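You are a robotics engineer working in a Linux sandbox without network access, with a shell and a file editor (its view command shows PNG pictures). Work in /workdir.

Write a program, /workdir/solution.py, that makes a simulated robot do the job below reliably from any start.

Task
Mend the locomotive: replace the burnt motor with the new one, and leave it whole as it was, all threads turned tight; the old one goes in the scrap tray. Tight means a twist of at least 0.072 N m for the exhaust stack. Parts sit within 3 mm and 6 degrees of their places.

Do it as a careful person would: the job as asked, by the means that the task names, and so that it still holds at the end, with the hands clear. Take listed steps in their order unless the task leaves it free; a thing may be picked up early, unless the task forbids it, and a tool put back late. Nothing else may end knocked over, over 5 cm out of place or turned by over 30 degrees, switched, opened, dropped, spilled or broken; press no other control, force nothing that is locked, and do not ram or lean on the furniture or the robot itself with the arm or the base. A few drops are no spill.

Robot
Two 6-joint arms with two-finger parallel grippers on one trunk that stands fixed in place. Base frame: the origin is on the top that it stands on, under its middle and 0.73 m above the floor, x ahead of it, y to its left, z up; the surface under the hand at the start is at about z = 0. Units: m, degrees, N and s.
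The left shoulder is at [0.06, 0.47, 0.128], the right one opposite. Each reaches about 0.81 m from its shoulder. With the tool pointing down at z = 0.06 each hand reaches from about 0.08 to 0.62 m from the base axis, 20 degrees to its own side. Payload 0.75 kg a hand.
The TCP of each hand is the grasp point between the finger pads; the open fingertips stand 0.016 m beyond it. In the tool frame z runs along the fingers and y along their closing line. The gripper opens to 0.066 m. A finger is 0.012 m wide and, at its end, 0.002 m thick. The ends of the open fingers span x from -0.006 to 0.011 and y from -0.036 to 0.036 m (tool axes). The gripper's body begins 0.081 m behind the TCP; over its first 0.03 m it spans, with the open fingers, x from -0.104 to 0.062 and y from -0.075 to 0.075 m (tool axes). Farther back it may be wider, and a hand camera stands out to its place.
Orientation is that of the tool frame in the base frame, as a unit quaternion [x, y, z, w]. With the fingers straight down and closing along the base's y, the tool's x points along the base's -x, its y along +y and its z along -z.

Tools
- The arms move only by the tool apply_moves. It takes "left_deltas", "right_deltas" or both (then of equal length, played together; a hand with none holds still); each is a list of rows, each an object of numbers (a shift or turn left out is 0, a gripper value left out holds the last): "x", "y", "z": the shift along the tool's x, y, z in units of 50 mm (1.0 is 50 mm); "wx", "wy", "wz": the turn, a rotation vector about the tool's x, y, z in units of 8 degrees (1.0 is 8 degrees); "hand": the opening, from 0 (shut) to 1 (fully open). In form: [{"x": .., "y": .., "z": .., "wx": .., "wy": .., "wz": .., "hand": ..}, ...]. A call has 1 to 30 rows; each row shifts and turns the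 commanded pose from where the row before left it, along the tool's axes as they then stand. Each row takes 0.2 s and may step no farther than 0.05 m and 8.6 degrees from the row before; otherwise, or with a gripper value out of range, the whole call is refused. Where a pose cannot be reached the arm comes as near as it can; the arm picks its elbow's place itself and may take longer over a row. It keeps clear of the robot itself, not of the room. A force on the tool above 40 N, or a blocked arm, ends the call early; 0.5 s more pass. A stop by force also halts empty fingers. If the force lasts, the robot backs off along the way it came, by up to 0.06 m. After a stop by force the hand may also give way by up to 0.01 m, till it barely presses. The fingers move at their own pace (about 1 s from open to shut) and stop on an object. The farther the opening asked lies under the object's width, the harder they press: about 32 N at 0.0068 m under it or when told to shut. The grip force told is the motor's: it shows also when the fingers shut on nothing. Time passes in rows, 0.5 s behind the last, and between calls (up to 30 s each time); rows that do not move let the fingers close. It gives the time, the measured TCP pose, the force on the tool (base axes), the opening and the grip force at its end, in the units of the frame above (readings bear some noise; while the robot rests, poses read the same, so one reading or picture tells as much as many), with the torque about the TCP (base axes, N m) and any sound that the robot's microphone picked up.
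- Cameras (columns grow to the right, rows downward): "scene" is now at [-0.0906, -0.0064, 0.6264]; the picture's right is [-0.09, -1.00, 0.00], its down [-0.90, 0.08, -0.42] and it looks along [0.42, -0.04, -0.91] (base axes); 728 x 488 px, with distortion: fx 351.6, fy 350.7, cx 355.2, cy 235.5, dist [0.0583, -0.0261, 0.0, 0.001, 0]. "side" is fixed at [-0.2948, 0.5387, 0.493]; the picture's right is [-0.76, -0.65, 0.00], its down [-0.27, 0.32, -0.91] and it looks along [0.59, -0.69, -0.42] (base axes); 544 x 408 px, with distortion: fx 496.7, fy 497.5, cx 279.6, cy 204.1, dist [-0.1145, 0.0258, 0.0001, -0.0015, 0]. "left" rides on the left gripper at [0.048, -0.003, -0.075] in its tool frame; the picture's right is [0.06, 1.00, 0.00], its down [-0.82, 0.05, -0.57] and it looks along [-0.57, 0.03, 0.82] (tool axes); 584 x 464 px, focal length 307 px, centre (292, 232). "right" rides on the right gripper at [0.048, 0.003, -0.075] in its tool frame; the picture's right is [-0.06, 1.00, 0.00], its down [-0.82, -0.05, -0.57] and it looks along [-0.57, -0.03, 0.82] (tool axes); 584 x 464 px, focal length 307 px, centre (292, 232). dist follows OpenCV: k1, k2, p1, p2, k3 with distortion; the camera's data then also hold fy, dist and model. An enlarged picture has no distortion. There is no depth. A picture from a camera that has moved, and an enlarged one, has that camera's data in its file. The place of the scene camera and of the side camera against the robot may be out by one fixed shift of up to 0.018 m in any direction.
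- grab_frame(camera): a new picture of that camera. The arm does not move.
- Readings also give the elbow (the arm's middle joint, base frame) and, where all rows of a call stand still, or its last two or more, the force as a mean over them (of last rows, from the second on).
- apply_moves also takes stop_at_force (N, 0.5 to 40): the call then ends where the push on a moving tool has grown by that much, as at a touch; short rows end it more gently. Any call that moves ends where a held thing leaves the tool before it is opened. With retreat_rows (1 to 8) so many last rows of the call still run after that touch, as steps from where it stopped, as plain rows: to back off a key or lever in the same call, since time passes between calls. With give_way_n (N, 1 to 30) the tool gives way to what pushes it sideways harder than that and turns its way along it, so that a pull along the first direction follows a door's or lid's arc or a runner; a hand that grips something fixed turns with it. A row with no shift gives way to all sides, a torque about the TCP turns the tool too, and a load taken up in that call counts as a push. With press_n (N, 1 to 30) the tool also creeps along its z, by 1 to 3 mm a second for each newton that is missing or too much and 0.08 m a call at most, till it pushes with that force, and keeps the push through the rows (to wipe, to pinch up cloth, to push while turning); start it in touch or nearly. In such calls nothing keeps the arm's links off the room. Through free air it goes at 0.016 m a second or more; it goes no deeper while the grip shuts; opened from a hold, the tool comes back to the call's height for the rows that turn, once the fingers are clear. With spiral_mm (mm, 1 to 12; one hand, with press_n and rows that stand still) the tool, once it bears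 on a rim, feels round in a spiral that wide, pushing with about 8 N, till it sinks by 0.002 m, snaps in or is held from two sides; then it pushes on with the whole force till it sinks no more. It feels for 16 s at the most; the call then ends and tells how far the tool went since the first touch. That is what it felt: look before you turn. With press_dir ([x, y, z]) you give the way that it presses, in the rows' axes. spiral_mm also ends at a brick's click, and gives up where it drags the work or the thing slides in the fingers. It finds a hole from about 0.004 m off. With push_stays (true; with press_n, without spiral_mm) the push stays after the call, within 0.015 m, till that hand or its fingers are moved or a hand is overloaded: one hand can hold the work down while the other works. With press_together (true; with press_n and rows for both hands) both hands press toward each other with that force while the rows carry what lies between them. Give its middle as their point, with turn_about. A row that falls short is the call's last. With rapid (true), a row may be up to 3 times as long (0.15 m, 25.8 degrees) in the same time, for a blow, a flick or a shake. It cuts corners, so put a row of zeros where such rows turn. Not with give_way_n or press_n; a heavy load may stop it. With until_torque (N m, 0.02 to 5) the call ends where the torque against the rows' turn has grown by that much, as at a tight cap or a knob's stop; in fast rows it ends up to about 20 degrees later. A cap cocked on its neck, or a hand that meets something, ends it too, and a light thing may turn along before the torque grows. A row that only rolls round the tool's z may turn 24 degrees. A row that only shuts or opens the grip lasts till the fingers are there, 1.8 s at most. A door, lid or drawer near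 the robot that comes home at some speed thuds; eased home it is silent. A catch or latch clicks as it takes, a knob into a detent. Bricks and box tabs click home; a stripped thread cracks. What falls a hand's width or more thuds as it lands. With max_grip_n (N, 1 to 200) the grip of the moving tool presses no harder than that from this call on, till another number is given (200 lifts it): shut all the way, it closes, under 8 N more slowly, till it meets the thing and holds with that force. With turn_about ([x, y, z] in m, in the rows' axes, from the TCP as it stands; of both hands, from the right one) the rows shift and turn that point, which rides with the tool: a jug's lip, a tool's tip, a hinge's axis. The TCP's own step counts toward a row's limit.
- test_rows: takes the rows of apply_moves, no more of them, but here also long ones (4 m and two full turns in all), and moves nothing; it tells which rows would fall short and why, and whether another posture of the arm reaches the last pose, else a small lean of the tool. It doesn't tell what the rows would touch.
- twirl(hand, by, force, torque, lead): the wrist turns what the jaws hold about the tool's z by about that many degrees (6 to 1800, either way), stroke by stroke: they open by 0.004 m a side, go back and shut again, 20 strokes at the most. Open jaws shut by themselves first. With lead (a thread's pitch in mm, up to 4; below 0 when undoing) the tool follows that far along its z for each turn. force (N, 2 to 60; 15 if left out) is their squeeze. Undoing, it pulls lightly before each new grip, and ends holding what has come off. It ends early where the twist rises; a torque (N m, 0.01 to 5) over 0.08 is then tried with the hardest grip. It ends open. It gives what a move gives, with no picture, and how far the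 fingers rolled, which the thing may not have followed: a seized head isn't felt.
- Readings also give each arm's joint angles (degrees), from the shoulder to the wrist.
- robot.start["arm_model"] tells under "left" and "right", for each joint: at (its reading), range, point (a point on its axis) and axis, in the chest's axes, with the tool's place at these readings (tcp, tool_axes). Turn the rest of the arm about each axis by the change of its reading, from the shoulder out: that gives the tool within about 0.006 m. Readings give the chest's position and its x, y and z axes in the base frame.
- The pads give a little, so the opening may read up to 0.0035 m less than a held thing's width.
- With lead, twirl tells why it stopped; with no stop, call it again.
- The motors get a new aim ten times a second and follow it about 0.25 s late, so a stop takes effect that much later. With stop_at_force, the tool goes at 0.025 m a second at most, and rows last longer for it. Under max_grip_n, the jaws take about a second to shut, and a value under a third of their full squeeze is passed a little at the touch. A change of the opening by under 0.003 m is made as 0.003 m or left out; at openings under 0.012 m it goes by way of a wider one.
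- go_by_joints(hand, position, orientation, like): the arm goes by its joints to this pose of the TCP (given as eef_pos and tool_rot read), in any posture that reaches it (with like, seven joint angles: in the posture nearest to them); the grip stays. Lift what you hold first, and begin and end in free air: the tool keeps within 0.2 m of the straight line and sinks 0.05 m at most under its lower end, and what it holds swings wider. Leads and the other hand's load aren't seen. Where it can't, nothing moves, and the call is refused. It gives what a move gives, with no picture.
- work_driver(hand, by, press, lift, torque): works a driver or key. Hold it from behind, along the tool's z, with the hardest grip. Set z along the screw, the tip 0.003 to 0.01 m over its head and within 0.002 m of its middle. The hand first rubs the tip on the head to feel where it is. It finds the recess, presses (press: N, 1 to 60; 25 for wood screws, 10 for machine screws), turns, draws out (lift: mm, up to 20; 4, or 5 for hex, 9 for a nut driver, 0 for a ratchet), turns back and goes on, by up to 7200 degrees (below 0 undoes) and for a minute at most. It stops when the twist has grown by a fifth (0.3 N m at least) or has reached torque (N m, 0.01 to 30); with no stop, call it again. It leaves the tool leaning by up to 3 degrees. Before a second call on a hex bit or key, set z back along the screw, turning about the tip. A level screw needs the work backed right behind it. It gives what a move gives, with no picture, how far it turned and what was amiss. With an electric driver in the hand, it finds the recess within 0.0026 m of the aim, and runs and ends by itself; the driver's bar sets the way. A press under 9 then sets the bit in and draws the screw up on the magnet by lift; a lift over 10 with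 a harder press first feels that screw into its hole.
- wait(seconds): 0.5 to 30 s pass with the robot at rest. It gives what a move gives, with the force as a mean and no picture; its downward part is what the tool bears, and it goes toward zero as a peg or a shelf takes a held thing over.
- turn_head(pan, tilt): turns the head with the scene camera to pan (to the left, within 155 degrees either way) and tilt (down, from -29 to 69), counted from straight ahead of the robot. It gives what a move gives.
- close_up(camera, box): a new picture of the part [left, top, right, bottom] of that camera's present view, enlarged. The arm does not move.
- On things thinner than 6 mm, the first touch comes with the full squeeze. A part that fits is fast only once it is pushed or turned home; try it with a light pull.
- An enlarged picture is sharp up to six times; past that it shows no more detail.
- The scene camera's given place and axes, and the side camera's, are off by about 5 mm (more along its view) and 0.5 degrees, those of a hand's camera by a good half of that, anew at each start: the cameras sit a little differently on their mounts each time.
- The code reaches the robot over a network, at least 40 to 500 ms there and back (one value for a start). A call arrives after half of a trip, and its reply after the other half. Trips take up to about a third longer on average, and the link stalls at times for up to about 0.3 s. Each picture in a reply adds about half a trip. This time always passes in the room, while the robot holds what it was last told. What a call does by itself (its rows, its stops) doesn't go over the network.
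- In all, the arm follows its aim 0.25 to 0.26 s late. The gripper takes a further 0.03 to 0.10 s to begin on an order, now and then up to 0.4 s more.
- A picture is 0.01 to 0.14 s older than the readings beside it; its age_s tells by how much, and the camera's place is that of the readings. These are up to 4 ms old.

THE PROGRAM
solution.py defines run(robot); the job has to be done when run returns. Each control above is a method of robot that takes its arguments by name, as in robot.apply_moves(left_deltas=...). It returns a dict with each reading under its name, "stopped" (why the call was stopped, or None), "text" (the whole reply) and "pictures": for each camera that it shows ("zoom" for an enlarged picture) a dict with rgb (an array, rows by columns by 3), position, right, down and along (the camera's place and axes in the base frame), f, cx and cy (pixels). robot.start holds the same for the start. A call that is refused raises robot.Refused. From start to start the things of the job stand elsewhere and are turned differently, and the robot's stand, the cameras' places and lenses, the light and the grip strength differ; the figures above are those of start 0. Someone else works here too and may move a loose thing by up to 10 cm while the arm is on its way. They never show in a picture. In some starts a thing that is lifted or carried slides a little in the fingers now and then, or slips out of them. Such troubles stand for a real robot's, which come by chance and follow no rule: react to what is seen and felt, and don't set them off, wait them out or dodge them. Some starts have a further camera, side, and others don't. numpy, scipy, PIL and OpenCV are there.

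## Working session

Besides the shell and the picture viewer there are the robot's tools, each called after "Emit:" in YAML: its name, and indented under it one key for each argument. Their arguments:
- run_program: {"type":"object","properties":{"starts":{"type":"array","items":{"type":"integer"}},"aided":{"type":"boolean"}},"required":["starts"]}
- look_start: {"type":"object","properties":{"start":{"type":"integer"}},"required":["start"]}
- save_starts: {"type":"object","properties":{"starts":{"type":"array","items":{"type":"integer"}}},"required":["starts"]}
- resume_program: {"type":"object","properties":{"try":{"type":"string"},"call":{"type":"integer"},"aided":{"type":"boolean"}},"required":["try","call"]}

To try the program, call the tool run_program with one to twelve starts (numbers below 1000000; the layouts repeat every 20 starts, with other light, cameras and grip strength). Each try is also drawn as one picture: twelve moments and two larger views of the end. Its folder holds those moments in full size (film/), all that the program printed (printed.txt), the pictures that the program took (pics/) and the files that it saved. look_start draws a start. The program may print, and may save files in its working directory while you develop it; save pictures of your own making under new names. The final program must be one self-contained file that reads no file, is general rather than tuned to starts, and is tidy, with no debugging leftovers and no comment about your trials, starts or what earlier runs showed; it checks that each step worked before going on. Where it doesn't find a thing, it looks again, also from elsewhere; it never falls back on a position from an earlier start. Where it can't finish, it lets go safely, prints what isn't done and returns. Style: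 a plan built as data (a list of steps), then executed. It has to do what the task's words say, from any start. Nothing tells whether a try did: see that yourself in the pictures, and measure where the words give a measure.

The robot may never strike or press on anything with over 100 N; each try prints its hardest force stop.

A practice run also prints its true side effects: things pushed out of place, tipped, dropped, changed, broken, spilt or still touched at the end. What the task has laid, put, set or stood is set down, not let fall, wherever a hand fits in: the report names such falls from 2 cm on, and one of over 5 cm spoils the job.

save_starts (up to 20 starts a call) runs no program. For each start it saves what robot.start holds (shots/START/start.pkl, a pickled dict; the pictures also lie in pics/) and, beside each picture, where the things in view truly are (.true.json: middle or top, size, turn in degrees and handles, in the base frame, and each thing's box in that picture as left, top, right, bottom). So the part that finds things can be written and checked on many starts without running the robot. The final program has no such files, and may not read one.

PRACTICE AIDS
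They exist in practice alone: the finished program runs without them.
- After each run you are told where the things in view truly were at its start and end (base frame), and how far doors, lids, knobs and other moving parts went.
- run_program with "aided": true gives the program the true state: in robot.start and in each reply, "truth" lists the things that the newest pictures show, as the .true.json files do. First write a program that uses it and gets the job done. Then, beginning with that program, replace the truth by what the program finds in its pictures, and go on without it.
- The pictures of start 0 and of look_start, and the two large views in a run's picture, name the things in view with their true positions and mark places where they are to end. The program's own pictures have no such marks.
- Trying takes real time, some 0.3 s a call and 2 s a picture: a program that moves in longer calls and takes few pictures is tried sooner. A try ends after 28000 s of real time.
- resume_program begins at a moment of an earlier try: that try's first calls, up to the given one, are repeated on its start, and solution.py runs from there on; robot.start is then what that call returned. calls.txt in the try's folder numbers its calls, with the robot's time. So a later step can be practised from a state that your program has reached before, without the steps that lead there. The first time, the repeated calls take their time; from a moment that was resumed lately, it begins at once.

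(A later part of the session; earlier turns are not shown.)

Emit:
run_program:
  starts: [40,41,42,43,44,45,46,47,48,49,50,51]
  aided: true

```text
start 40: the program ran to its end; ended at 1401 s after 605 calls; force stops 0; side effects: none; picture: runs/039_start40/film.png
truly, at the start (base frame, m): diesel locomotive middle [0.217, -0.034, 0.056], turned -66.0 degrees; new motor middle [0.206, 0.227, 0.017], turned -90.0 degrees; engine bonnet middle [0.228, -0.058, 0.065], turned -66.0 degrees; exhaust stack middle [0.245, -0.096, 0.11], turned -66.0 degrees; scrap tray top [0.258, -0.271, 0.004], turned -107.0 degrees; scrap tray middle [0.258, -0.271, 0.013], turned -107.0 degrees; motor rest middle [0.206, 0.22, 0.005], turned -90.0 degrees; locomotive leaflet middle [0.469, -0.071, 0.133], turned -86.0 degrees
truly, at the end (base frame, m): diesel locomotive middle [0.22, -0.036, 0.056], turned -66.0 degrees; new motor middle [0.225, -0.05, 0.049], turned -66.0 degrees; engine bonnet middle [0.23, -0.06, 0.065], turned -66.0 degrees; exhaust stack middle [0.247, -0.098, 0.11], turned 64.0 degrees; burnt motor middle [0.255, -0.273, 0.015], turned -107.0 degrees; scrap tray top [0.258, -0.27, 0.004], turned -107.0 degrees; scrap tray middle [0.258, -0.27, 0.013], turned -107.0 degrees; motor rest middle [0.206, 0.22, 0.005], turned -90.0 degrees; locomotive leaflet middle [0.469, -0.071, 0.133], turned -86.0 degrees
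Trying to fit the new motor: the right hand was stopped: the held thing left the tool.
Trying to fit the bonnet: the right hand was stopped: the held thing left the tool.
Trying to fit the bonnet: the engine bonnet has slid in the fingers.
DONE

start 41: the program ran to its end; ended at 2134 s after 730 calls; force stops 0; side effects: none; picture: runs/039_start41/film.png
truly, at the start (base frame, m): diesel locomotive middle [0.16, -0.055, 0.056], turned -84.0 degrees; new motor middle [0.256, 0.227, 0.017], turned -90.0 degrees; engine bonnet middle [0.163, -0.081, 0.065], turned -84.0 degrees; exhaust stack middle [0.167, -0.123, 0.11], turned -84.0 degrees; scrap tray top [0.254, -0.305, 0.004], turned -88.0 degrees; motor rest middle [0.256, 0.22, 0.005], turned -90.0 degrees; scrap tray middle [0.254, -0.305, 0.013], turned -88.0 degrees; locomotive leaflet middle [0.56, -0.139, 0.133], turned -85.0 degrees
truly, at the end (base frame, m): diesel locomotive middle [0.161, -0.057, 0.056], turned -85.0 degrees; new motor middle [0.163, -0.071, 0.049], turned -85.0 degrees; engine bonnet middle [0.164, -0.083, 0.065], turned -85.0 degrees; exhaust stack middle [0.167, -0.124, 0.11], turned 157.0 degrees; burnt motor middle [0.251, -0.309, 0.015], turned -88.0 degrees; scrap tray top [0.254, -0.305, 0.004], turned -88.0 degrees; scrap tray middle [0.254, -0.305, 0.013], turned -88.0 degrees; motor rest middle [0.256, 0.22, 0.005], turned -90.0 degrees; locomotive leaflet middle [0.56, -0.139, 0.133], turned -85.0 degrees
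Trying to put the burnt motor in the scrap tray: the right hand was stopped: the held thing left the tool.
Trying to screw the exhaust stack on tight: the right hand was stopped: the held thing left the tool.
solution.py:1447: UserWarning: Gimbal lock detected. Setting third angle to zero since it is not possible to uniquely determine all angles.
  best = max(best, self.study(name, lead), key=first)
DONE

start 42: the program ran to its end; ended at 1495 s after 625 calls; force stops 0; side effects: none; picture: runs/039_start42/film.png
truly, at the start (base frame, m): diesel locomotive middle [0.181, -0.067, 0.056], turned -70.0 degrees; new motor middle [0.106, 0.227, 0.017], turned -90.0 degrees; engine bonnet middle [0.19, -0.091, 0.065], turned -70.0 degrees; exhaust stack middle [0.204, -0.131, 0.11], turned -70.0 degrees; scrap tray top [0.155, -0.291, 0.004], turned -91.0 degrees; locomotive leaflet middle [0.426, -0.097, 0.133], turned -89.0 degrees; scrap tray middle [0.155, -0.291, 0.013], turned -91.0 degrees; motor rest middle [0.106, 0.22, 0.005], turned -90.0 degrees
truly, at the end (base frame, m): diesel locomotive middle [0.182, -0.068, 0.056], turned -70.0 degrees; new motor middle [0.187, -0.083, 0.049], turned -70.0 degrees; engine bonnet middle [0.191, -0.093, 0.065], turned -70.0 degrees; exhaust stack middle [0.206, -0.132, 0.11], turned -7.0 degrees; burnt motor middle [0.153, -0.294, 0.015], turned -91.0 degrees; scrap tray top [0.155, -0.291, 0.004], turned -91.0 degrees; scrap tray middle [0.155, -0.291, 0.013], turned -91.0 degrees; motor rest middle [0.106, 0.22, 0.005], turned -90.0 degrees; locomotive leaflet middle [0.426, -0.097, 0.133], turned -89.0 degrees
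Trying to unscrew the exhaust stack: the right hand was stopped: the held thing left the tool.
solution.py:1447: UserWarning: Gimbal lock detected. Setting third angle to zero since it is not possible to uniquely determine all angles.
  best = max(best, self.study(name, lead), key=first)
Trying to lift out the battery pack: the right hand was stopped: the held thing left the tool.
DONE

start 43: the program ran to its end; ended at 1558 s after 555 calls; force stops 0; side effects: gd motor is still touched; picture: runs/039_start43/film.png
truly, at the start (base frame, m): diesel locomotive middle [0.248, -0.037, 0.056], turned -116.0 degrees; new motor middle [0.306, 0.227, 0.017], turned -90.0 degrees; engine bonnet middle [0.236, -0.06, 0.065], turned -116.0 degrees; exhaust stack middle [0.218, -0.098, 0.11], turned -116.0 degrees; scrap tray top [0.362, -0.283, 0.004], turned -84.0 degrees; scrap tray middle [0.362, -0.283, 0.013], turned -84.0 degrees; motor rest middle [0.306, 0.22, 0.005], turned -90.0 degrees; locomotive leaflet middle [0.611, -0.073, 0.133], turned -93.0 degrees
truly, at the end (base frame, m): diesel locomotive middle [0.248, -0.038, 0.056], turned -116.0 degrees; new motor middle [0.243, -0.05, 0.056], turned -116.0 degrees; battery pack middle [0.339, -0.138, 0.008], turned -118.0 degrees; engine bonnet middle [0.097, -0.073, 0.027], turned -118.0 degrees; motor clip middle [0.236, -0.219, 0.015], turned -118.0 degrees; exhaust stack middle [0.147, -0.195, 0.018], turned 167.0 degrees; burnt motor middle [0.36, -0.283, 0.015], turned -85.0 degrees; scrap tray top [0.362, -0.283, 0.004], turned -84.0 degrees; scrap tray middle [0.362, -0.283, 0.013], turned -84.0 degrees; motor rest middle [0.306, 0.22, 0.005], turned -90.0 degrees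; locomotive leaflet middle [0.611, -0.073, 0.133], turned -93.0 degrees
Trying to fit the new motor: the locomotive is not where it was.
Trying to fit the new motor: the locomotive is not where it was.
Trying to fit the new motor: the new motor is not where it was.
Trying to fit the new motor: the fingers did not close on the new motor.
Trying to fit the new motor: the locomotive is not where it was.
Trying to fit the new motor: the locomotive is not where it was.
Trying to fit the new motor: the locomotive is not where it was.
Trying to fit the new motor: the locomotive is not where it was.
GAVE UP at fit the new motor

start 44: the program ran to its end; ended at 1829 s after 640 calls; force stops 0; side effects: none; picture: runs/039_start44/film.png
truly, at the start (base frame, m): diesel locomotive middle [0.243, -0.087, 0.056], turned -43.0 degrees; new motor middle [0.306, 0.227, 0.017], turned -90.0 degrees; engine bonnet middle [0.262, -0.105, 0.065], turned -43.0 degrees; exhaust stack middle [0.293, -0.133, 0.11], turned -43.0 degrees; scrap tray top [0.289, -0.313, 0.004], turned -64.0 degrees; motor rest middle [0.306, 0.22, 0.005], turned -90.0 degrees; scrap tray middle [0.289, -0.313, 0.013], turned -64.0 degrees; locomotive leaflet middle [0.573, 0.086, 0.133], turned -84.0 degrees
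truly, at the end (base frame, m): diesel locomotive middle [0.244, -0.089, 0.056], turned -44.0 degrees; new motor middle [0.254, -0.098, 0.049], turned -43.0 degrees; engine bonnet middle [0.263, -0.107, 0.065], turned -44.0 degrees; exhaust stack middle [0.293, -0.136, 0.11], turned 150.0 degrees; burnt motor middle [0.287, -0.313, 0.015], turned -64.0 degrees; scrap tray top [0.289, -0.313, 0.004], turned -64.0 degrees; scrap tray middle [0.289, -0.313, 0.013], turned -64.0 degrees; motor rest middle [0.306, 0.22, 0.005], turned -90.0 degrees
Trying to press the motor clip home: the right hand was stopped: the held thing left the tool.
Trying to press the motor clip home: the motor clip does not go into its seat.
Trying to fit the bonnet: the right hand was stopped: the held thing left the tool.
DONE

start 45: the program ran to its end; ended at 362 s after 161 calls; force stops 5, the hardest at 51 N; side effects: none; picture: runs/039_start45/film.png
truly, at the start (base frame, m): diesel locomotive middle [0.158, -0.075, 0.056], turned -80.0 degrees; new motor middle [0.206, 0.227, 0.017], turned -90.0 degrees; engine bonnet middle [0.162, -0.1, 0.065], turned -80.0 degrees; exhaust stack middle [0.17, -0.141, 0.11], turned -80.0 degrees; scrap tray top [0.185, -0.319, 0.004], turned -62.0 degrees; scrap tray middle [0.185, -0.319, 0.013], turned -62.0 degrees; motor rest middle [0.206, 0.22, 0.005], turned -90.0 degrees
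truly, at the end (base frame, m): diesel locomotive middle [0.156, -0.074, 0.056], turned -74.0 degrees; new motor middle [0.298, -0.069, 0.011], turned -93.0 degrees; engine bonnet middle [0.163, -0.099, 0.065], turned -74.0 degrees; exhaust stack middle [0.175, -0.139, 0.11], turned -74.0 degrees; motor rest middle [0.206, 0.22, 0.005], turned -90.0 degrees; locomotive leaflet middle [0.456, -0.075, 0.133], turned -79.0 degrees; scrap tray middle [0.185, -0.319, 0.013], turned -62.0 degrees
Trying to unscrew the exhaust stack: the right arm could not be set true.
Trying to unscrew the exhaust stack: the right arm could not be set true.
Trying to unscrew the exhaust stack: the right hand was stopped: stopped in row 30 (right hand): the arm was blocked (hand on the other arm); the commanded pose is now the measured one.
Trying to unscrew the exhaust stack: the right hand was stopped: stopped in row 4 (right hand): the force on the tool passed its limit at 44 N (the readings are from after the stop); the commanded pose is now the measured one.
Trying to unscrew the exhaust stack: the right hand was stopped: stopped in row 6 (right hand): the force on the tool passed its limit at 40 N (the readings are from after the stop) (hand on the other arm); the commanded pose is now the measured one.
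Trying to unscrew the exhaust stack: the right hand was stopped: stopped in row 25 (left hand): the force on the tool passed its limit at 40 N (the readings are from after the stop) (hand on the other arm); the commanded pose is now the measured one.
Trying to unscrew the exhaust stack: the right hand was stopped: stopped in row 8 (right hand): the force on the tool passed its limit at 51 N (the readings are from after the stop) (hand on the other arm); the commanded pose is now the measured one.
Trying to unscrew the exhaust stack: the locomotive is not where it was.
GAVE UP at unscrew the exhaust stack

start 46: the program ran to its end; ended at 1543 s after 548 calls; force stops 0; side effects: none; picture: runs/039_start46/film.png
truly, at the start (base frame, m): diesel locomotive middle [0.223, -0.054, 0.056], turned -74.0 degrees; new motor middle [0.306, 0.227, 0.017], turned -90.0 degrees; engine bonnet middle [0.23, -0.079, 0.065], turned -74.0 degrees; exhaust stack middle [0.242, -0.119, 0.11], turned -74.0 degrees; scrap tray top [0.326, -0.33, 0.004], turned -109.0 degrees; scrap tray middle [0.326, -0.33, 0.013], turned -109.0 degrees; locomotive leaflet middle [0.557, -0.099, 0.133], turned -85.0 degrees; motor rest middle [0.306, 0.22, 0.005], turned -90.0 degrees
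truly, at the end (base frame, m): diesel locomotive middle [0.225, -0.056, 0.056], turned -76.0 degrees; new motor middle [0.23, -0.069, 0.049], turned -76.0 degrees; engine bonnet middle [0.231, -0.081, 0.065], turned -75.0 degrees; exhaust stack middle [0.242, -0.121, 0.11], turned 106.0 degrees; burnt motor middle [0.321, -0.328, 0.015], turned -109.0 degrees; scrap tray top [0.326, -0.329, 0.004], turned -109.0 degrees; scrap tray middle [0.326, -0.329, 0.013], turned -109.0 degrees; motor rest middle [0.306, 0.22, 0.005], turned -90.0 degrees; locomotive leaflet middle [0.557, -0.099, 0.133], turned -85.0 degrees
Trying to lift off the bonnet: the right hand was stopped: the held thing left the tool.
Trying to press the motor clip home: the right hand was stopped: the held thing left the tool.
Trying to press the motor clip home: the fingers did not close on the motor clip.
DONE

start 47: the program ran to its end; ended at 2144 s after 648 calls; force stops 0; side effects: none; picture: runs/039_start47/film.png
truly, at the start (base frame, m): diesel locomotive middle [0.221, -0.056, 0.056], turned -119.0 degrees; new motor middle [0.206, 0.227, 0.017], turned -90.0 degrees; engine bonnet middle [0.209, -0.079, 0.065], turned -119.0 degrees; exhaust stack middle [0.188, -0.115, 0.11], turned -119.0 degrees; scrap tray top [0.259, -0.351, 0.004], turned -89.0 degrees; scrap tray middle [0.259, -0.351, 0.013], turned -89.0 degrees; motor rest middle [0.206, 0.22, 0.005], turned -90.0 degrees
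truly, at the end (base frame, m): diesel locomotive middle [0.219, -0.058, 0.056], turned -119.0 degrees; new motor middle [0.211, -0.07, 0.049], turned -119.0 degrees; engine bonnet middle [0.206, -0.081, 0.065], turned -119.0 degrees; motor clip middle [0.208, -0.077, 0.053], turned -119.0 degrees; exhaust stack middle [0.185, -0.117, 0.11], turned 3.0 degrees; burnt motor middle [0.252, -0.346, 0.015], turned -89.0 degrees; scrap tray top [0.259, -0.35, 0.004], turned -89.0 degrees; scrap tray middle [0.259, -0.35, 0.013], turned -89.0 degrees; motor rest middle [0.206, 0.22, 0.005], turned -90.0 degrees
Trying to lift out the battery pack: the right hand was stopped: the held thing left the tool.
Trying to pull off the motor clip: the right hand was stopped: the held thing left the tool.
Trying to pull off the motor clip: the motor clip has moved out of the left hand's reach.
DONE

start 48: the program ran to its end; ended at 1607 s after 660 calls; force stops 0; side effects: none; picture: runs/039_start48/film.png
truly, at the start (base frame, m): diesel locomotive middle [0.21, -0.009, 0.056], turned -11.0 degrees; new motor middle [0.206, 0.227, 0.017], turned -90.0 degrees; engine bonnet middle [0.235, -0.014, 0.065], turned -11.0 degrees; exhaust stack middle [0.276, -0.023, 0.11], turned -11.0 degrees; scrap tray top [0.212, -0.336, 0.004], turned -83.0 degrees; locomotive leaflet middle [0.459, -0.131, 0.133], turned -91.0 degrees; scrap tray middle [0.212, -0.336, 0.013], turned -83.0 degrees; motor rest middle [0.206, 0.22, 0.005], turned -90.0 degrees
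truly, at the end (base frame, m): diesel locomotive middle [0.211, -0.011, 0.056], turned -13.0 degrees; new motor middle [0.226, -0.014, 0.049], turned -13.0 degrees; engine bonnet middle [0.237, -0.017, 0.065], turned -13.0 degrees; exhaust stack middle [0.278, -0.026, 0.11], turned -131.0 degrees; burnt motor middle [0.208, -0.34, 0.015], turned -83.0 degrees; scrap tray top [0.212, -0.336, 0.004], turned -83.0 degrees; scrap tray middle [0.212, -0.336, 0.013], turned -83.0 degrees; motor rest middle [0.206, 0.22, 0.005], turned -90.0 degrees; locomotive leaflet middle [0.459, -0.131, 0.133], turned -90.0 degrees
Trying to pull off the motor clip: the right hand was stopped: the held thing left the tool.
Trying to put the burnt motor in the scrap tray: the right hand was stopped: the held thing left the tool.
Trying to fit the bonnet: the engine bonnet has slid in the fingers.
DONE

start 49: the program ran to its end; ended at 1563 s after 643 calls; force stops 0; side effects: none; picture: runs/039_start49/film.png
truly, at the start (base frame, m): diesel locomotive middle [0.188, -0.085, 0.056], turned -98.0 degrees; new motor middle [0.256, 0.227, 0.017], turned -90.0 degrees; engine bonnet middle [0.185, -0.111, 0.065], turned -98.0 degrees; exhaust stack middle [0.179, -0.152, 0.11], turned -98.0 degrees; scrap tray top [0.274, -0.328, 0.004], turned -113.0 degrees; scrap tray middle [0.274, -0.328, 0.013], turned -113.0 degrees; locomotive leaflet middle [0.496, -0.15, 0.133], turned -94.0 degrees; motor rest middle [0.256, 0.22, 0.005], turned -90.0 degrees
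truly, at the end (base frame, m): diesel locomotive middle [0.188, -0.089, 0.056], turned -100.0 degrees; new motor middle [0.186, -0.103, 0.049], turned -100.0 degrees; engine bonnet middle [0.183, -0.114, 0.065], turned -100.0 degrees; exhaust stack middle [0.176, -0.156, 0.11], turned 50.0 degrees; burnt motor middle [0.271, -0.33, 0.015], turned -113.0 degrees; scrap tray top [0.274, -0.328, 0.004], turned -113.0 degrees; scrap tray middle [0.274, -0.328, 0.013], turned -113.0 degrees; motor rest middle [0.256, 0.22, 0.005], turned -90.0 degrees; locomotive leaflet middle [0.498, -0.15, 0.133], turned -94.0 degrees
Trying to put the burnt motor in the scrap tray: the fingers did not close on the burnt motor.
Trying to fit the battery pack: the right hand was stopped: the held thing left the tool.
Trying to fit the bonnet: the right hand was stopped: the held thing left the tool.
solution.py:1447: UserWarning: Gimbal lock detected. Setting third angle to zero since it is not possible to uniquely determine all angles.
  best = max(best, self.study(name, lead), key=first)
DONE

start 50: the program ran to its end; ended at 1367 s after 578 calls; force stops 0; side effects: none; picture: runs/039_start50/film.png
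truly, at the start (base frame, m): diesel locomotive middle [0.333, -0.081, 0.056], turned -126.0 degrees; new motor middle [0.306, 0.227, 0.017], turned -90.0 degrees; engine bonnet middle [0.318, -0.102, 0.065], turned -126.0 degrees; exhaust stack middle [0.293, -0.136, 0.11], turned -126.0 degrees; scrap tray top [0.278, -0.301, 0.004], turned -125.0 degrees; scrap tray middle [0.278, -0.301, 0.013], turned -125.0 degrees; motor rest middle [0.306, 0.22, 0.005], turned -90.0 degrees
truly, at the end (base frame, m): diesel locomotive middle [0.331, -0.084, 0.056], turned -127.0 degrees; new motor middle [0.322, -0.095, 0.049], turned -127.0 degrees; engine bonnet middle [0.315, -0.104, 0.065], turned -127.0 degrees; exhaust stack middle [0.29, -0.138, 0.11], turned 108.0 degrees; burnt motor middle [0.275, -0.303, 0.015], turned -124.0 degrees; scrap tray top [0.278, -0.301, 0.004], turned -125.0 degrees; scrap tray middle [0.278, -0.301, 0.013], turned -125.0 degrees; motor rest middle [0.306, 0.22, 0.005], turned -90.0 degrees
Trying to put the burnt motor in the scrap tray: the right hand was stopped: the held thing left the tool.
Trying to fit the new motor: the new motor is not where it was.
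Trying to screw the exhaust stack on tight: the right hand was stopped: the held thing left the tool.
DONE

start 51: the program ran to its end; ended at 2111 s after 569 calls; force stops 2, the hardest at 80 N; side effects: none; picture: runs/039_start51/film.png
truly, at the start (base frame, m): diesel locomotive middle [0.331, -0.019, 0.056], turned -104.0 degrees; new motor middle [0.256, 0.227, 0.017], turned -90.0 degrees; engine bonnet middle [0.325, -0.044, 0.065], turned -104.0 degrees; exhaust stack middle [0.315, -0.085, 0.11], turned -104.0 degrees; scrap tray top [0.249, -0.312, 0.004], turned -97.0 degrees; locomotive leaflet middle [0.557, 0.036, 0.133], turned -91.0 degrees; motor rest middle [0.256, 0.22, 0.005], turned -90.0 degrees; scrap tray middle [0.249, -0.312, 0.013], turned -97.0 degrees
truly, at the end (base frame, m): diesel locomotive middle [0.331, -0.02, 0.056], turned -105.0 degrees; new motor middle [0.327, -0.034, 0.049], turned -104.0 degrees; battery pack middle [0.127, -0.094, 0.008], turned -119.0 degrees; engine bonnet middle [0.38, -0.226, 0.027], turned -89.0 degrees; motor clip middle [0.142, -0.202, 0.015], turned -121.0 degrees; exhaust stack middle [0.202, -0.139, 0.018], turned -165.0 degrees; burnt motor middle [0.247, -0.313, 0.015], turned -97.0 degrees; scrap tray top [0.249, -0.312, 0.004], turned -97.0 degrees; scrap tray middle [0.249, -0.312, 0.013], turned -97.0 degrees; motor rest middle [0.256, 0.22, 0.005], turned -90.0 degrees
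Trying to press the motor clip home: the right hand was stopped: the held thing left the tool.
Trying to press the motor clip home: the right hand does not get to its place.
Trying to press the motor clip home: the left hand was stopped: stopped in row 17 (left hand): the force on the tool passed its limit at 80 N (the readings are from after the stop); the commanded pose is now the measured one.
Trying to press the motor clip home: the right hand does not get to its place.
Trying to press the motor clip home: the locomotive was not found.
Trying to press the motor clip home: the right hand was stopped: stopped in row 16 (right hand): the force on the tool passed its limit at 40 N (the readings are from after the stop); the commanded pose is now the measured one.
Trying to press the motor clip home: the right hand was stopped: stopped in row 3 (right hand): the arm was blocked (upper arm on something outside); the commanded pose is now the measured one.
Trying to press the motor clip home: the right hand was stopped: stopped in row 1 (right hand): the arm was blocked (arm near the robot's body); the commanded pose is now the measured one.
GAVE UP at press the motor clip home
```

```bash
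cd /workdir; cut -c1-200 runs/039_start45/log.txt | grep -v TEXT | head -90
```

```text
[0] === STEP 0 find the things sim 0.0 real 0 pics 0
[3]    L001 s locomot s=0.89 c=0.73 v=7.8 d=[153.7 -67.7   5.9  -0.2  -0.  -79.9] T[158 -75  56]y-80t0
[3]    L002 s tray s=0.77 c=0.94 v=8.0 d=[ 183.3 -314.6   -0.3   -0.2    0.1  119.3] T[ 185 -319   13]y-62t0
[3]    L003 s rest s=0.79 c=0.81 v=6.0 d=[204.6 234.6   0.6   0.    0.  -90. ] T[206 220   5]y-90t0
[3]   search right new motor
[5]    L004 s motor s=0.74 c=0.72 v=3.9 d=[208.4 235.6  -0.   -0.1  -0.2 -90.2] T[206 227  17]y-90t0
[5] === STEP 1 put the new motor within reach sim 4.9 real 21 pics 3
[5]   choose new motor left w 28 pt [ 2. -0. 14.] tool down [-0. -0.  1.] part down [-0.  0. -1.] rest [-0. -0. -1.] usual
[5]   choose new motor left w 28 pt [ 2. -0. 14.] tool down [-0. -0.  1.] part down [-0.  0. -1.] rest [-0. -0. -1.] usual
[6]    L005 l fingers s=0.99 c=1.00 v=1.4 d=[ 2.8  1.1 -6.   0.  -0.2  0.1] 
[6]   find left motor rest
[8]    L006 l rest s=0.93 c=0.84 v=5.0 d=[-17.9   2.2  -0.2  -0.3   0.7  -3.2] T[206 220   5]y-90t0
[10]    L007 l rest s=0.94 c=0.96 v=4.6 d=[-1.7 -0.5 -2.1 -0.8  1.3 -0.1] T[206 220   5]y-90t0
[10]    calib 0.2 [198.3 222.7   0.    0.    0.   86.8] [ 0.  -0.1 -0.2  0.   1.7 -0.  -0.1 -0.2  0.  -0. ] [ 44.2  -4.5 -69.2 -34.9   0.   86.5]
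[12]    L008 l rest s=0.84 c=0.89 v=5.9 d=[ 1.9 -0.8  1.5  0.3 -0.1  0.1] T[206 220   5]y-90t0
[12]    calib 0.38 [200.  224.3   0.    0.    0.   88.5] [ 0.  -0.2  0.  -0.1  1.6  1.7 -0.  -0.1 -0.  -0. ] [ 44.1  -4.7 -69.1 -34.9   0.2  86.4]
[14]    L009 l rest s=0.96 c=0.90 v=5.4 d=[-0.3  1.8 -0.8  0.6 -0.5  0.1] T[206 220   5]y-90t0
[14]    calib 0.47 [202.1 223.4   0.    0.    0.   89.8] [ 0.  -0.3 -0.  -0.4  1.5  3.   0.6 -0.2  0.1 -0.4] [ 44.2  -4.5 -69.  -35.1  -0.   86.4]
[16]    L010 l rest s=0.97 c=0.92 v=5.0 d=[-0.9  0.5  0.8  0.5 -0.1  0.1] T[206 220   5]y-90t0
[16]    calib 0.5 [201.8 222.8   0.    0.    0.   89.9] [-0.  -0.3  0.  -0.3  1.4  3.   0.7 -0.3  0.1 -0.5] [ 44.2  -4.4 -68.9 -35.2  -0.1  86.4]
[16]   find left new motor
[18]    L011 l motor s=0.95 c=0.76 v=4.9 d=[ 2.6 -3.4  2.1 -0.2  0.3  0.2] T[206 227  17]y-90t0
[18]   choose new motor left w 28 pt [ 2. -0. 14.] tool down [ 0. -0.  1.] part down [ 0.  0. -1.] rest [-0. -0. -1.] usual
[18]   reach_for left new motor
[20]    L012 l motor s=0.93 c=0.75 v=4.7 d=[ 0.2 -0.6 -0.1 -0.1  0.1  0. ] T[206 227  17]y-90t0
[23]    settle 2 [-0.5 -0.9  0.5  0.2 -0.1  0.2]
[24]    shut 0.027 18.8
[25]   lift left
[27]    L013 l motor s=0.90 c=0.68 v=4.3 d=[ 0.1 -0.1 -0.5 -0.2  0.4  0.1] T[208 228  47]y-90t1
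[27]    L014 l motor s=0.91 c=0.68 v=4.3 d=[ 0.1 -0.1 -0.5 -0.2  0.4  0. ] T[208 228  47]y-90t1
[27]   park left
[27]   spot [290. -65.   0.   0.   0. -90.]
[39]    lower None 27.0/6 27.0/7 26.9/10 24.7/16 24.6/9 23.5/16 21.4/17 20.9/11 20.6/17
[39]   release left
[42] === STEP 2 unscrew the exhaust stack sim 94.3 real 173 pics 12
[44] MOVED diesel locomotive [0.158, -0.075, 0.056] -80.0 -> [0.146, -0.076, 0.057] -78.0 12
[45]    L015 l fingers s=1.00 c=1.00 v=1.4 d=[-2.7 -1.2  0.3  0.   0.1 -0.1] 
[45]   find right locomotive
[47]    L016 l locomot s=0.92 c=0.73 v=7.1 d=[ 3.5 17.1 -6.8 12.3 -1.7 -2. ] T[146 -76  57]y-78t12
[49]    L017 l locomot s=0.92 c=0.74 v=4.2 d=[-1.8 -1.2  0.8 -0.  -0.  -0.1] T[146 -76  57]y-78t12
[49]    calib 1.25 [ 87.3 -71.3   0.    0.    0.  -82.4] [ 0.   1.4  1.7 10.7  1.9 -0.4  1.   1.2  0.  -0. ] [ 50.    4.2 -75.7 -35.    0.1  93.4]
[51]    L018 l locomot s=0.96 c=0.67 v=4.9 d=[ 23.4  -0.3 -22.8   0.5  -2.2  -0.3] T[146 -76  57]y-78t12
[51]    calib 5.57 [133.6 -61.7   0.    0.    0.  -83.7] [ 0.   0.7 -4.6  1.5  4.6  1.  18.9 -5.3  1.6 -5.3] [ 49.6 -10.8 -75.3 -34.2   9.5  93.6]
[53]    L019 l locomot s=0.65 c=0.85 v=5.6 d=[ 22.6   2.3 -12.2   0.6  -4.5  -1.7] T[146 -76  57]y-78t12
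[53]    calib 5.14 [123.9 -59.6   0.    0.    0.  -86.5] [ 0.   1.3 -3.8  5.3  5.3  3.5 15.4 -7.5  2.7 -4.2] [ 50.3  -4.8 -75.2 -35.2   5.8  93.5]
[55]    L020 l locomot s=0.95 c=0.92 v=2.1 d=[-13.5  15.6   0.9   5.9   2.4   0.6] T[147 -76  57]y-78t12
[55]    calib 6.09 [112.2 -45.2   0.    0.    0.  -79.8] [ 0.   0.3 -8.9  8.   6.3 -3.1 27.4 -2.5  3.8  2.5] [ 48.9   0.5 -75.5 -35.3   2.4  93.4]
[57]    L021 l locomot s=0.92 c=0.74 v=4.8 d=[ 13.1 -12.7  -9.    0.4  -2.3   0.3] T[147 -76  57]y-78t12
[57]    calib 7.03 [100.8 -72.6   0.    0.    0.  -69.2] [ -0.   -3.1  -8.2   7.3   7.6 -13.4  35.8  -4.    2.4  -0.8] [ 47.9   1.4 -75.3 -35.5   1.7  93.3]
[57] PRINT Trying to unscrew the exhaust stack: the right arm could not be set true.
[57]   recover right
[61]    L022 l fingers s=0.56 c=1.00 v=1.4 d=[-2.6 -0.7 -1.2 -0.1  0.   0.2] 
[61]   find right locomotive
[63]    L023 l locomot s=0.94 c=0.63 v=5.2 d=[-4.   2.5  3.2 -0.3 -1.6 -0.7] T[147 -76  57]y-78t11
[65]    L024 l locomot s=0.91 c=0.67 v=3.4 d=[ 2.4  0.5 -7.9 -0.3 -2.   0.2] T[147 -76  57]y-78t11
[65]    calib 1.11 [ 98.4 -82.6   0.    0.    0.  -82.8] [-0.   0.4  0.7  9.5  3.8 -0.7  0.3  0.6  0.2 -0. ] [ 47.6   1.2 -75.4 -35.3   1.8  93.3]
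[67]    L025 l locomot s=0.94 c=0.59 v=4.3 d=[ 5.1  3.3 -5.6 -0.2 -0.6 -0.1] T[147 -76  57]y-78t11
[67]    calib 1.7 [ 97.5 -74.6   0.    0.    0.  -77.4] [ 0.   0.6 -2.4  9.2  4.5 -6.   7.9 -0.8  0.6  0.8] [ 48.    1.7 -75.2 -35.7   1.5  93.2]
[69]    L026 l locomot s=0.91 c=0.80 v=6.0 d=[-7.   3.6 10.  -0.6  0.5 -0.6] T[147 -76  57]y-78t11
[69]    calib 2.87 [ 99.3 -77.2   0.    0.    0.  -74. ] [ 0.   0.2 -1.7  7.8  3.3 -9.4  8.2 -1.3  0.   0.5] [ 46.1   0.4 -76.  -34.7   2.2  93.2]
[71]    L027 l locomot s=0.90 c=0.95 v=1.5 d=[-0.9  6.5  1.1  3.3  1.5  0.7] T[147 -76  57]y-78t11
[71]    calib 3.37 [ 94.8 -75.9   0.    0.    0.  -71.6] [  0.    0.7  -2.8   8.7   4.3 -11.6  10.8  -2.8  -1.7  -1.4] [ 47.5   2.4 -75.6 -35.1   1.   93.2]
[74]    L028 l locomot s=0.96 c=0.69 v=4.5 d=[ 0.4 -6.  -3.5 -0.5 -0.6  0.2] T[147 -76  57]y-78t11
[74]    calib 3.8 [ 94.8 -77.4   0.    0.    0.  -71.6] [  0.   -0.2  -2.8   8.5   4.4 -11.6  12.7  -2.2  -2.2  -0. ] [ 48.1   2.3 -75.5 -35.3   1.   93.2]
[74] PRINT Trying to unscrew the exhaust stack: the right arm could not be set true.
[74]   recover right
[78]    L029 l fingers s=0.94 c=1.00 v=1.4 d=[-2.3 -0.4 -0.  -0.3 -0.1  0.1] 
[78]   find right locomotive
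[81]    L030 l locomot s=0.94 c=0.91 v=1.4 d=[-11.    6.7  -5.1   2.7  -0.    0.5] T[148 -76  57]y-78t11
[84]    L031 l locomot s=0.94 c=0.88 v=4.5 d=[16.4  1.4 -8.5  0.4 -2.  -0.9] T[148 -76  57]y-78t10
[84]    calib 1.19 [106.9 -89.2   0.    0.    0.  -83.8] [-0.  -0.4 -0.4 10.5  3.5 -0.3 -0.3 -0.3  0.2 -0. ] [ 50.    3.  -75.7 -35.    0.7  93.1]
[86]    L032 l locomot s=0.91 c=0.69 v=6.1 d=[ 14.3  14.2 -10.3   1.   -1.7  -0.7] T[148 -76  57]y-78t10
[86]    calib 2.58 [100.2 -56.7   0.    0.    0.  -73. ] [ -0.    0.5  -6.7   9.9   4.8 -11.2  12.8  -1.   -0.2  -0.5] [ 50.3   3.  -75.6 -35.2   0.7  93. ]
[89]    L033 l locomot s=0.85 c=0.58 v=4.5 d=[-0.5 12.3  8.9 -0.2  1.2 -1. ] T[148 -76  57]y-78t10
[89]    calib 3.9 [105.3 -82.5   0.    0.    0.  -71.4] [  0.   -0.7  -0.5   8.1   3.6 -12.7   1.8  -1.   -0.1  -0.2] [ 47.2   1.2 -75.9 -34.8   1.8  93. ]
[90] MOVED diesel locomotive [0.148, -0.076, 0.057] -78.0 -> [0.15, -0.075, 0.057] -75.0 6
[91]    L034 l locomot s=0.91 c=0.93 v=2.0 d=[-1.5  3.2  0.6 -0.8  1.6  2.4] T[150 -75  57]y-75t6
[91]    calib 3.94 [110.3 -80.5   0.    0.    0.  -71.8] [ -0.   -0.4  -1.3   7.6   4.3 -11.7   3.1  -1.7  -0.5  -1. ] [ 48.9   1.2 -75.3 -35.5   1.8  93. ]
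[92] STOPPED apply_moves stopped in row 30 (right hand): the arm was blocked (hand on the other arm); the commanded pose is now the measured one
[92] PRINT Trying to unscrew the exhaust stack: the right hand was stopped: stopped in row 30 (right hand): the arm was blocked (hand on the other arm); the commanded pose is now the measured one.
[92]   recover right
[94] MOVED diesel locomotive [0.151, -0.075, 0.057] -74.0 -> [0.156, -0.074, 0.056] -74.0 0
[94] STOPPED apply_moves stopped in row 1 (right hand): the force on the tool passed its limit at 40 N (the readings are from after the stop) (hand on the other arm); the commanded pose is now the mea
[96]    L035 l fingers s=0.60 c=1.00 v=1.4 d=[-1.6 -0.4 -1.1 -0.1 -0.1  0.1] 
[96]   find right locomotive
[98]    L036 l locomot s=0.96 c=0.86 v=5.2 d=[-2.1 -3.9 -2.7 -9.1  1.1  3.5] T[156 -74  56]y-74t0
[100]    L037 l locomot s=0.93 c=0.92 v=4.3 d=[-2.   1.7  1.5  0.9  0.6  0.5] T[156 -74  56]y-74t0
[100]    calib 0.15 [159.1 -82.2   0.    0.    0.  -77.3] [-0.  -0.1 -0.   1.   0.9 -0.3 -0.1 -0.   0.  -0. ] [ 48.9   1.2 -75.3 -35.5   1.7  92.9]
[102]    L038 l locomot s=0.91 c=0.67 v=4.5 d=[ 1.4 -0.5  1.3 -1.8 -1.1  0.1] T[158 -73  56]y-74t3
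[102]    calib 0.95 [166.9 -77.6   0.    0.    0.  -76.9] [-0.   0.2 -0.3 -0.7  0.2 -0.3  0.6 -0.3 -0.4 -0.5] [ 47.2   1.  -76.2 -34.4   1.8  93. ]
```

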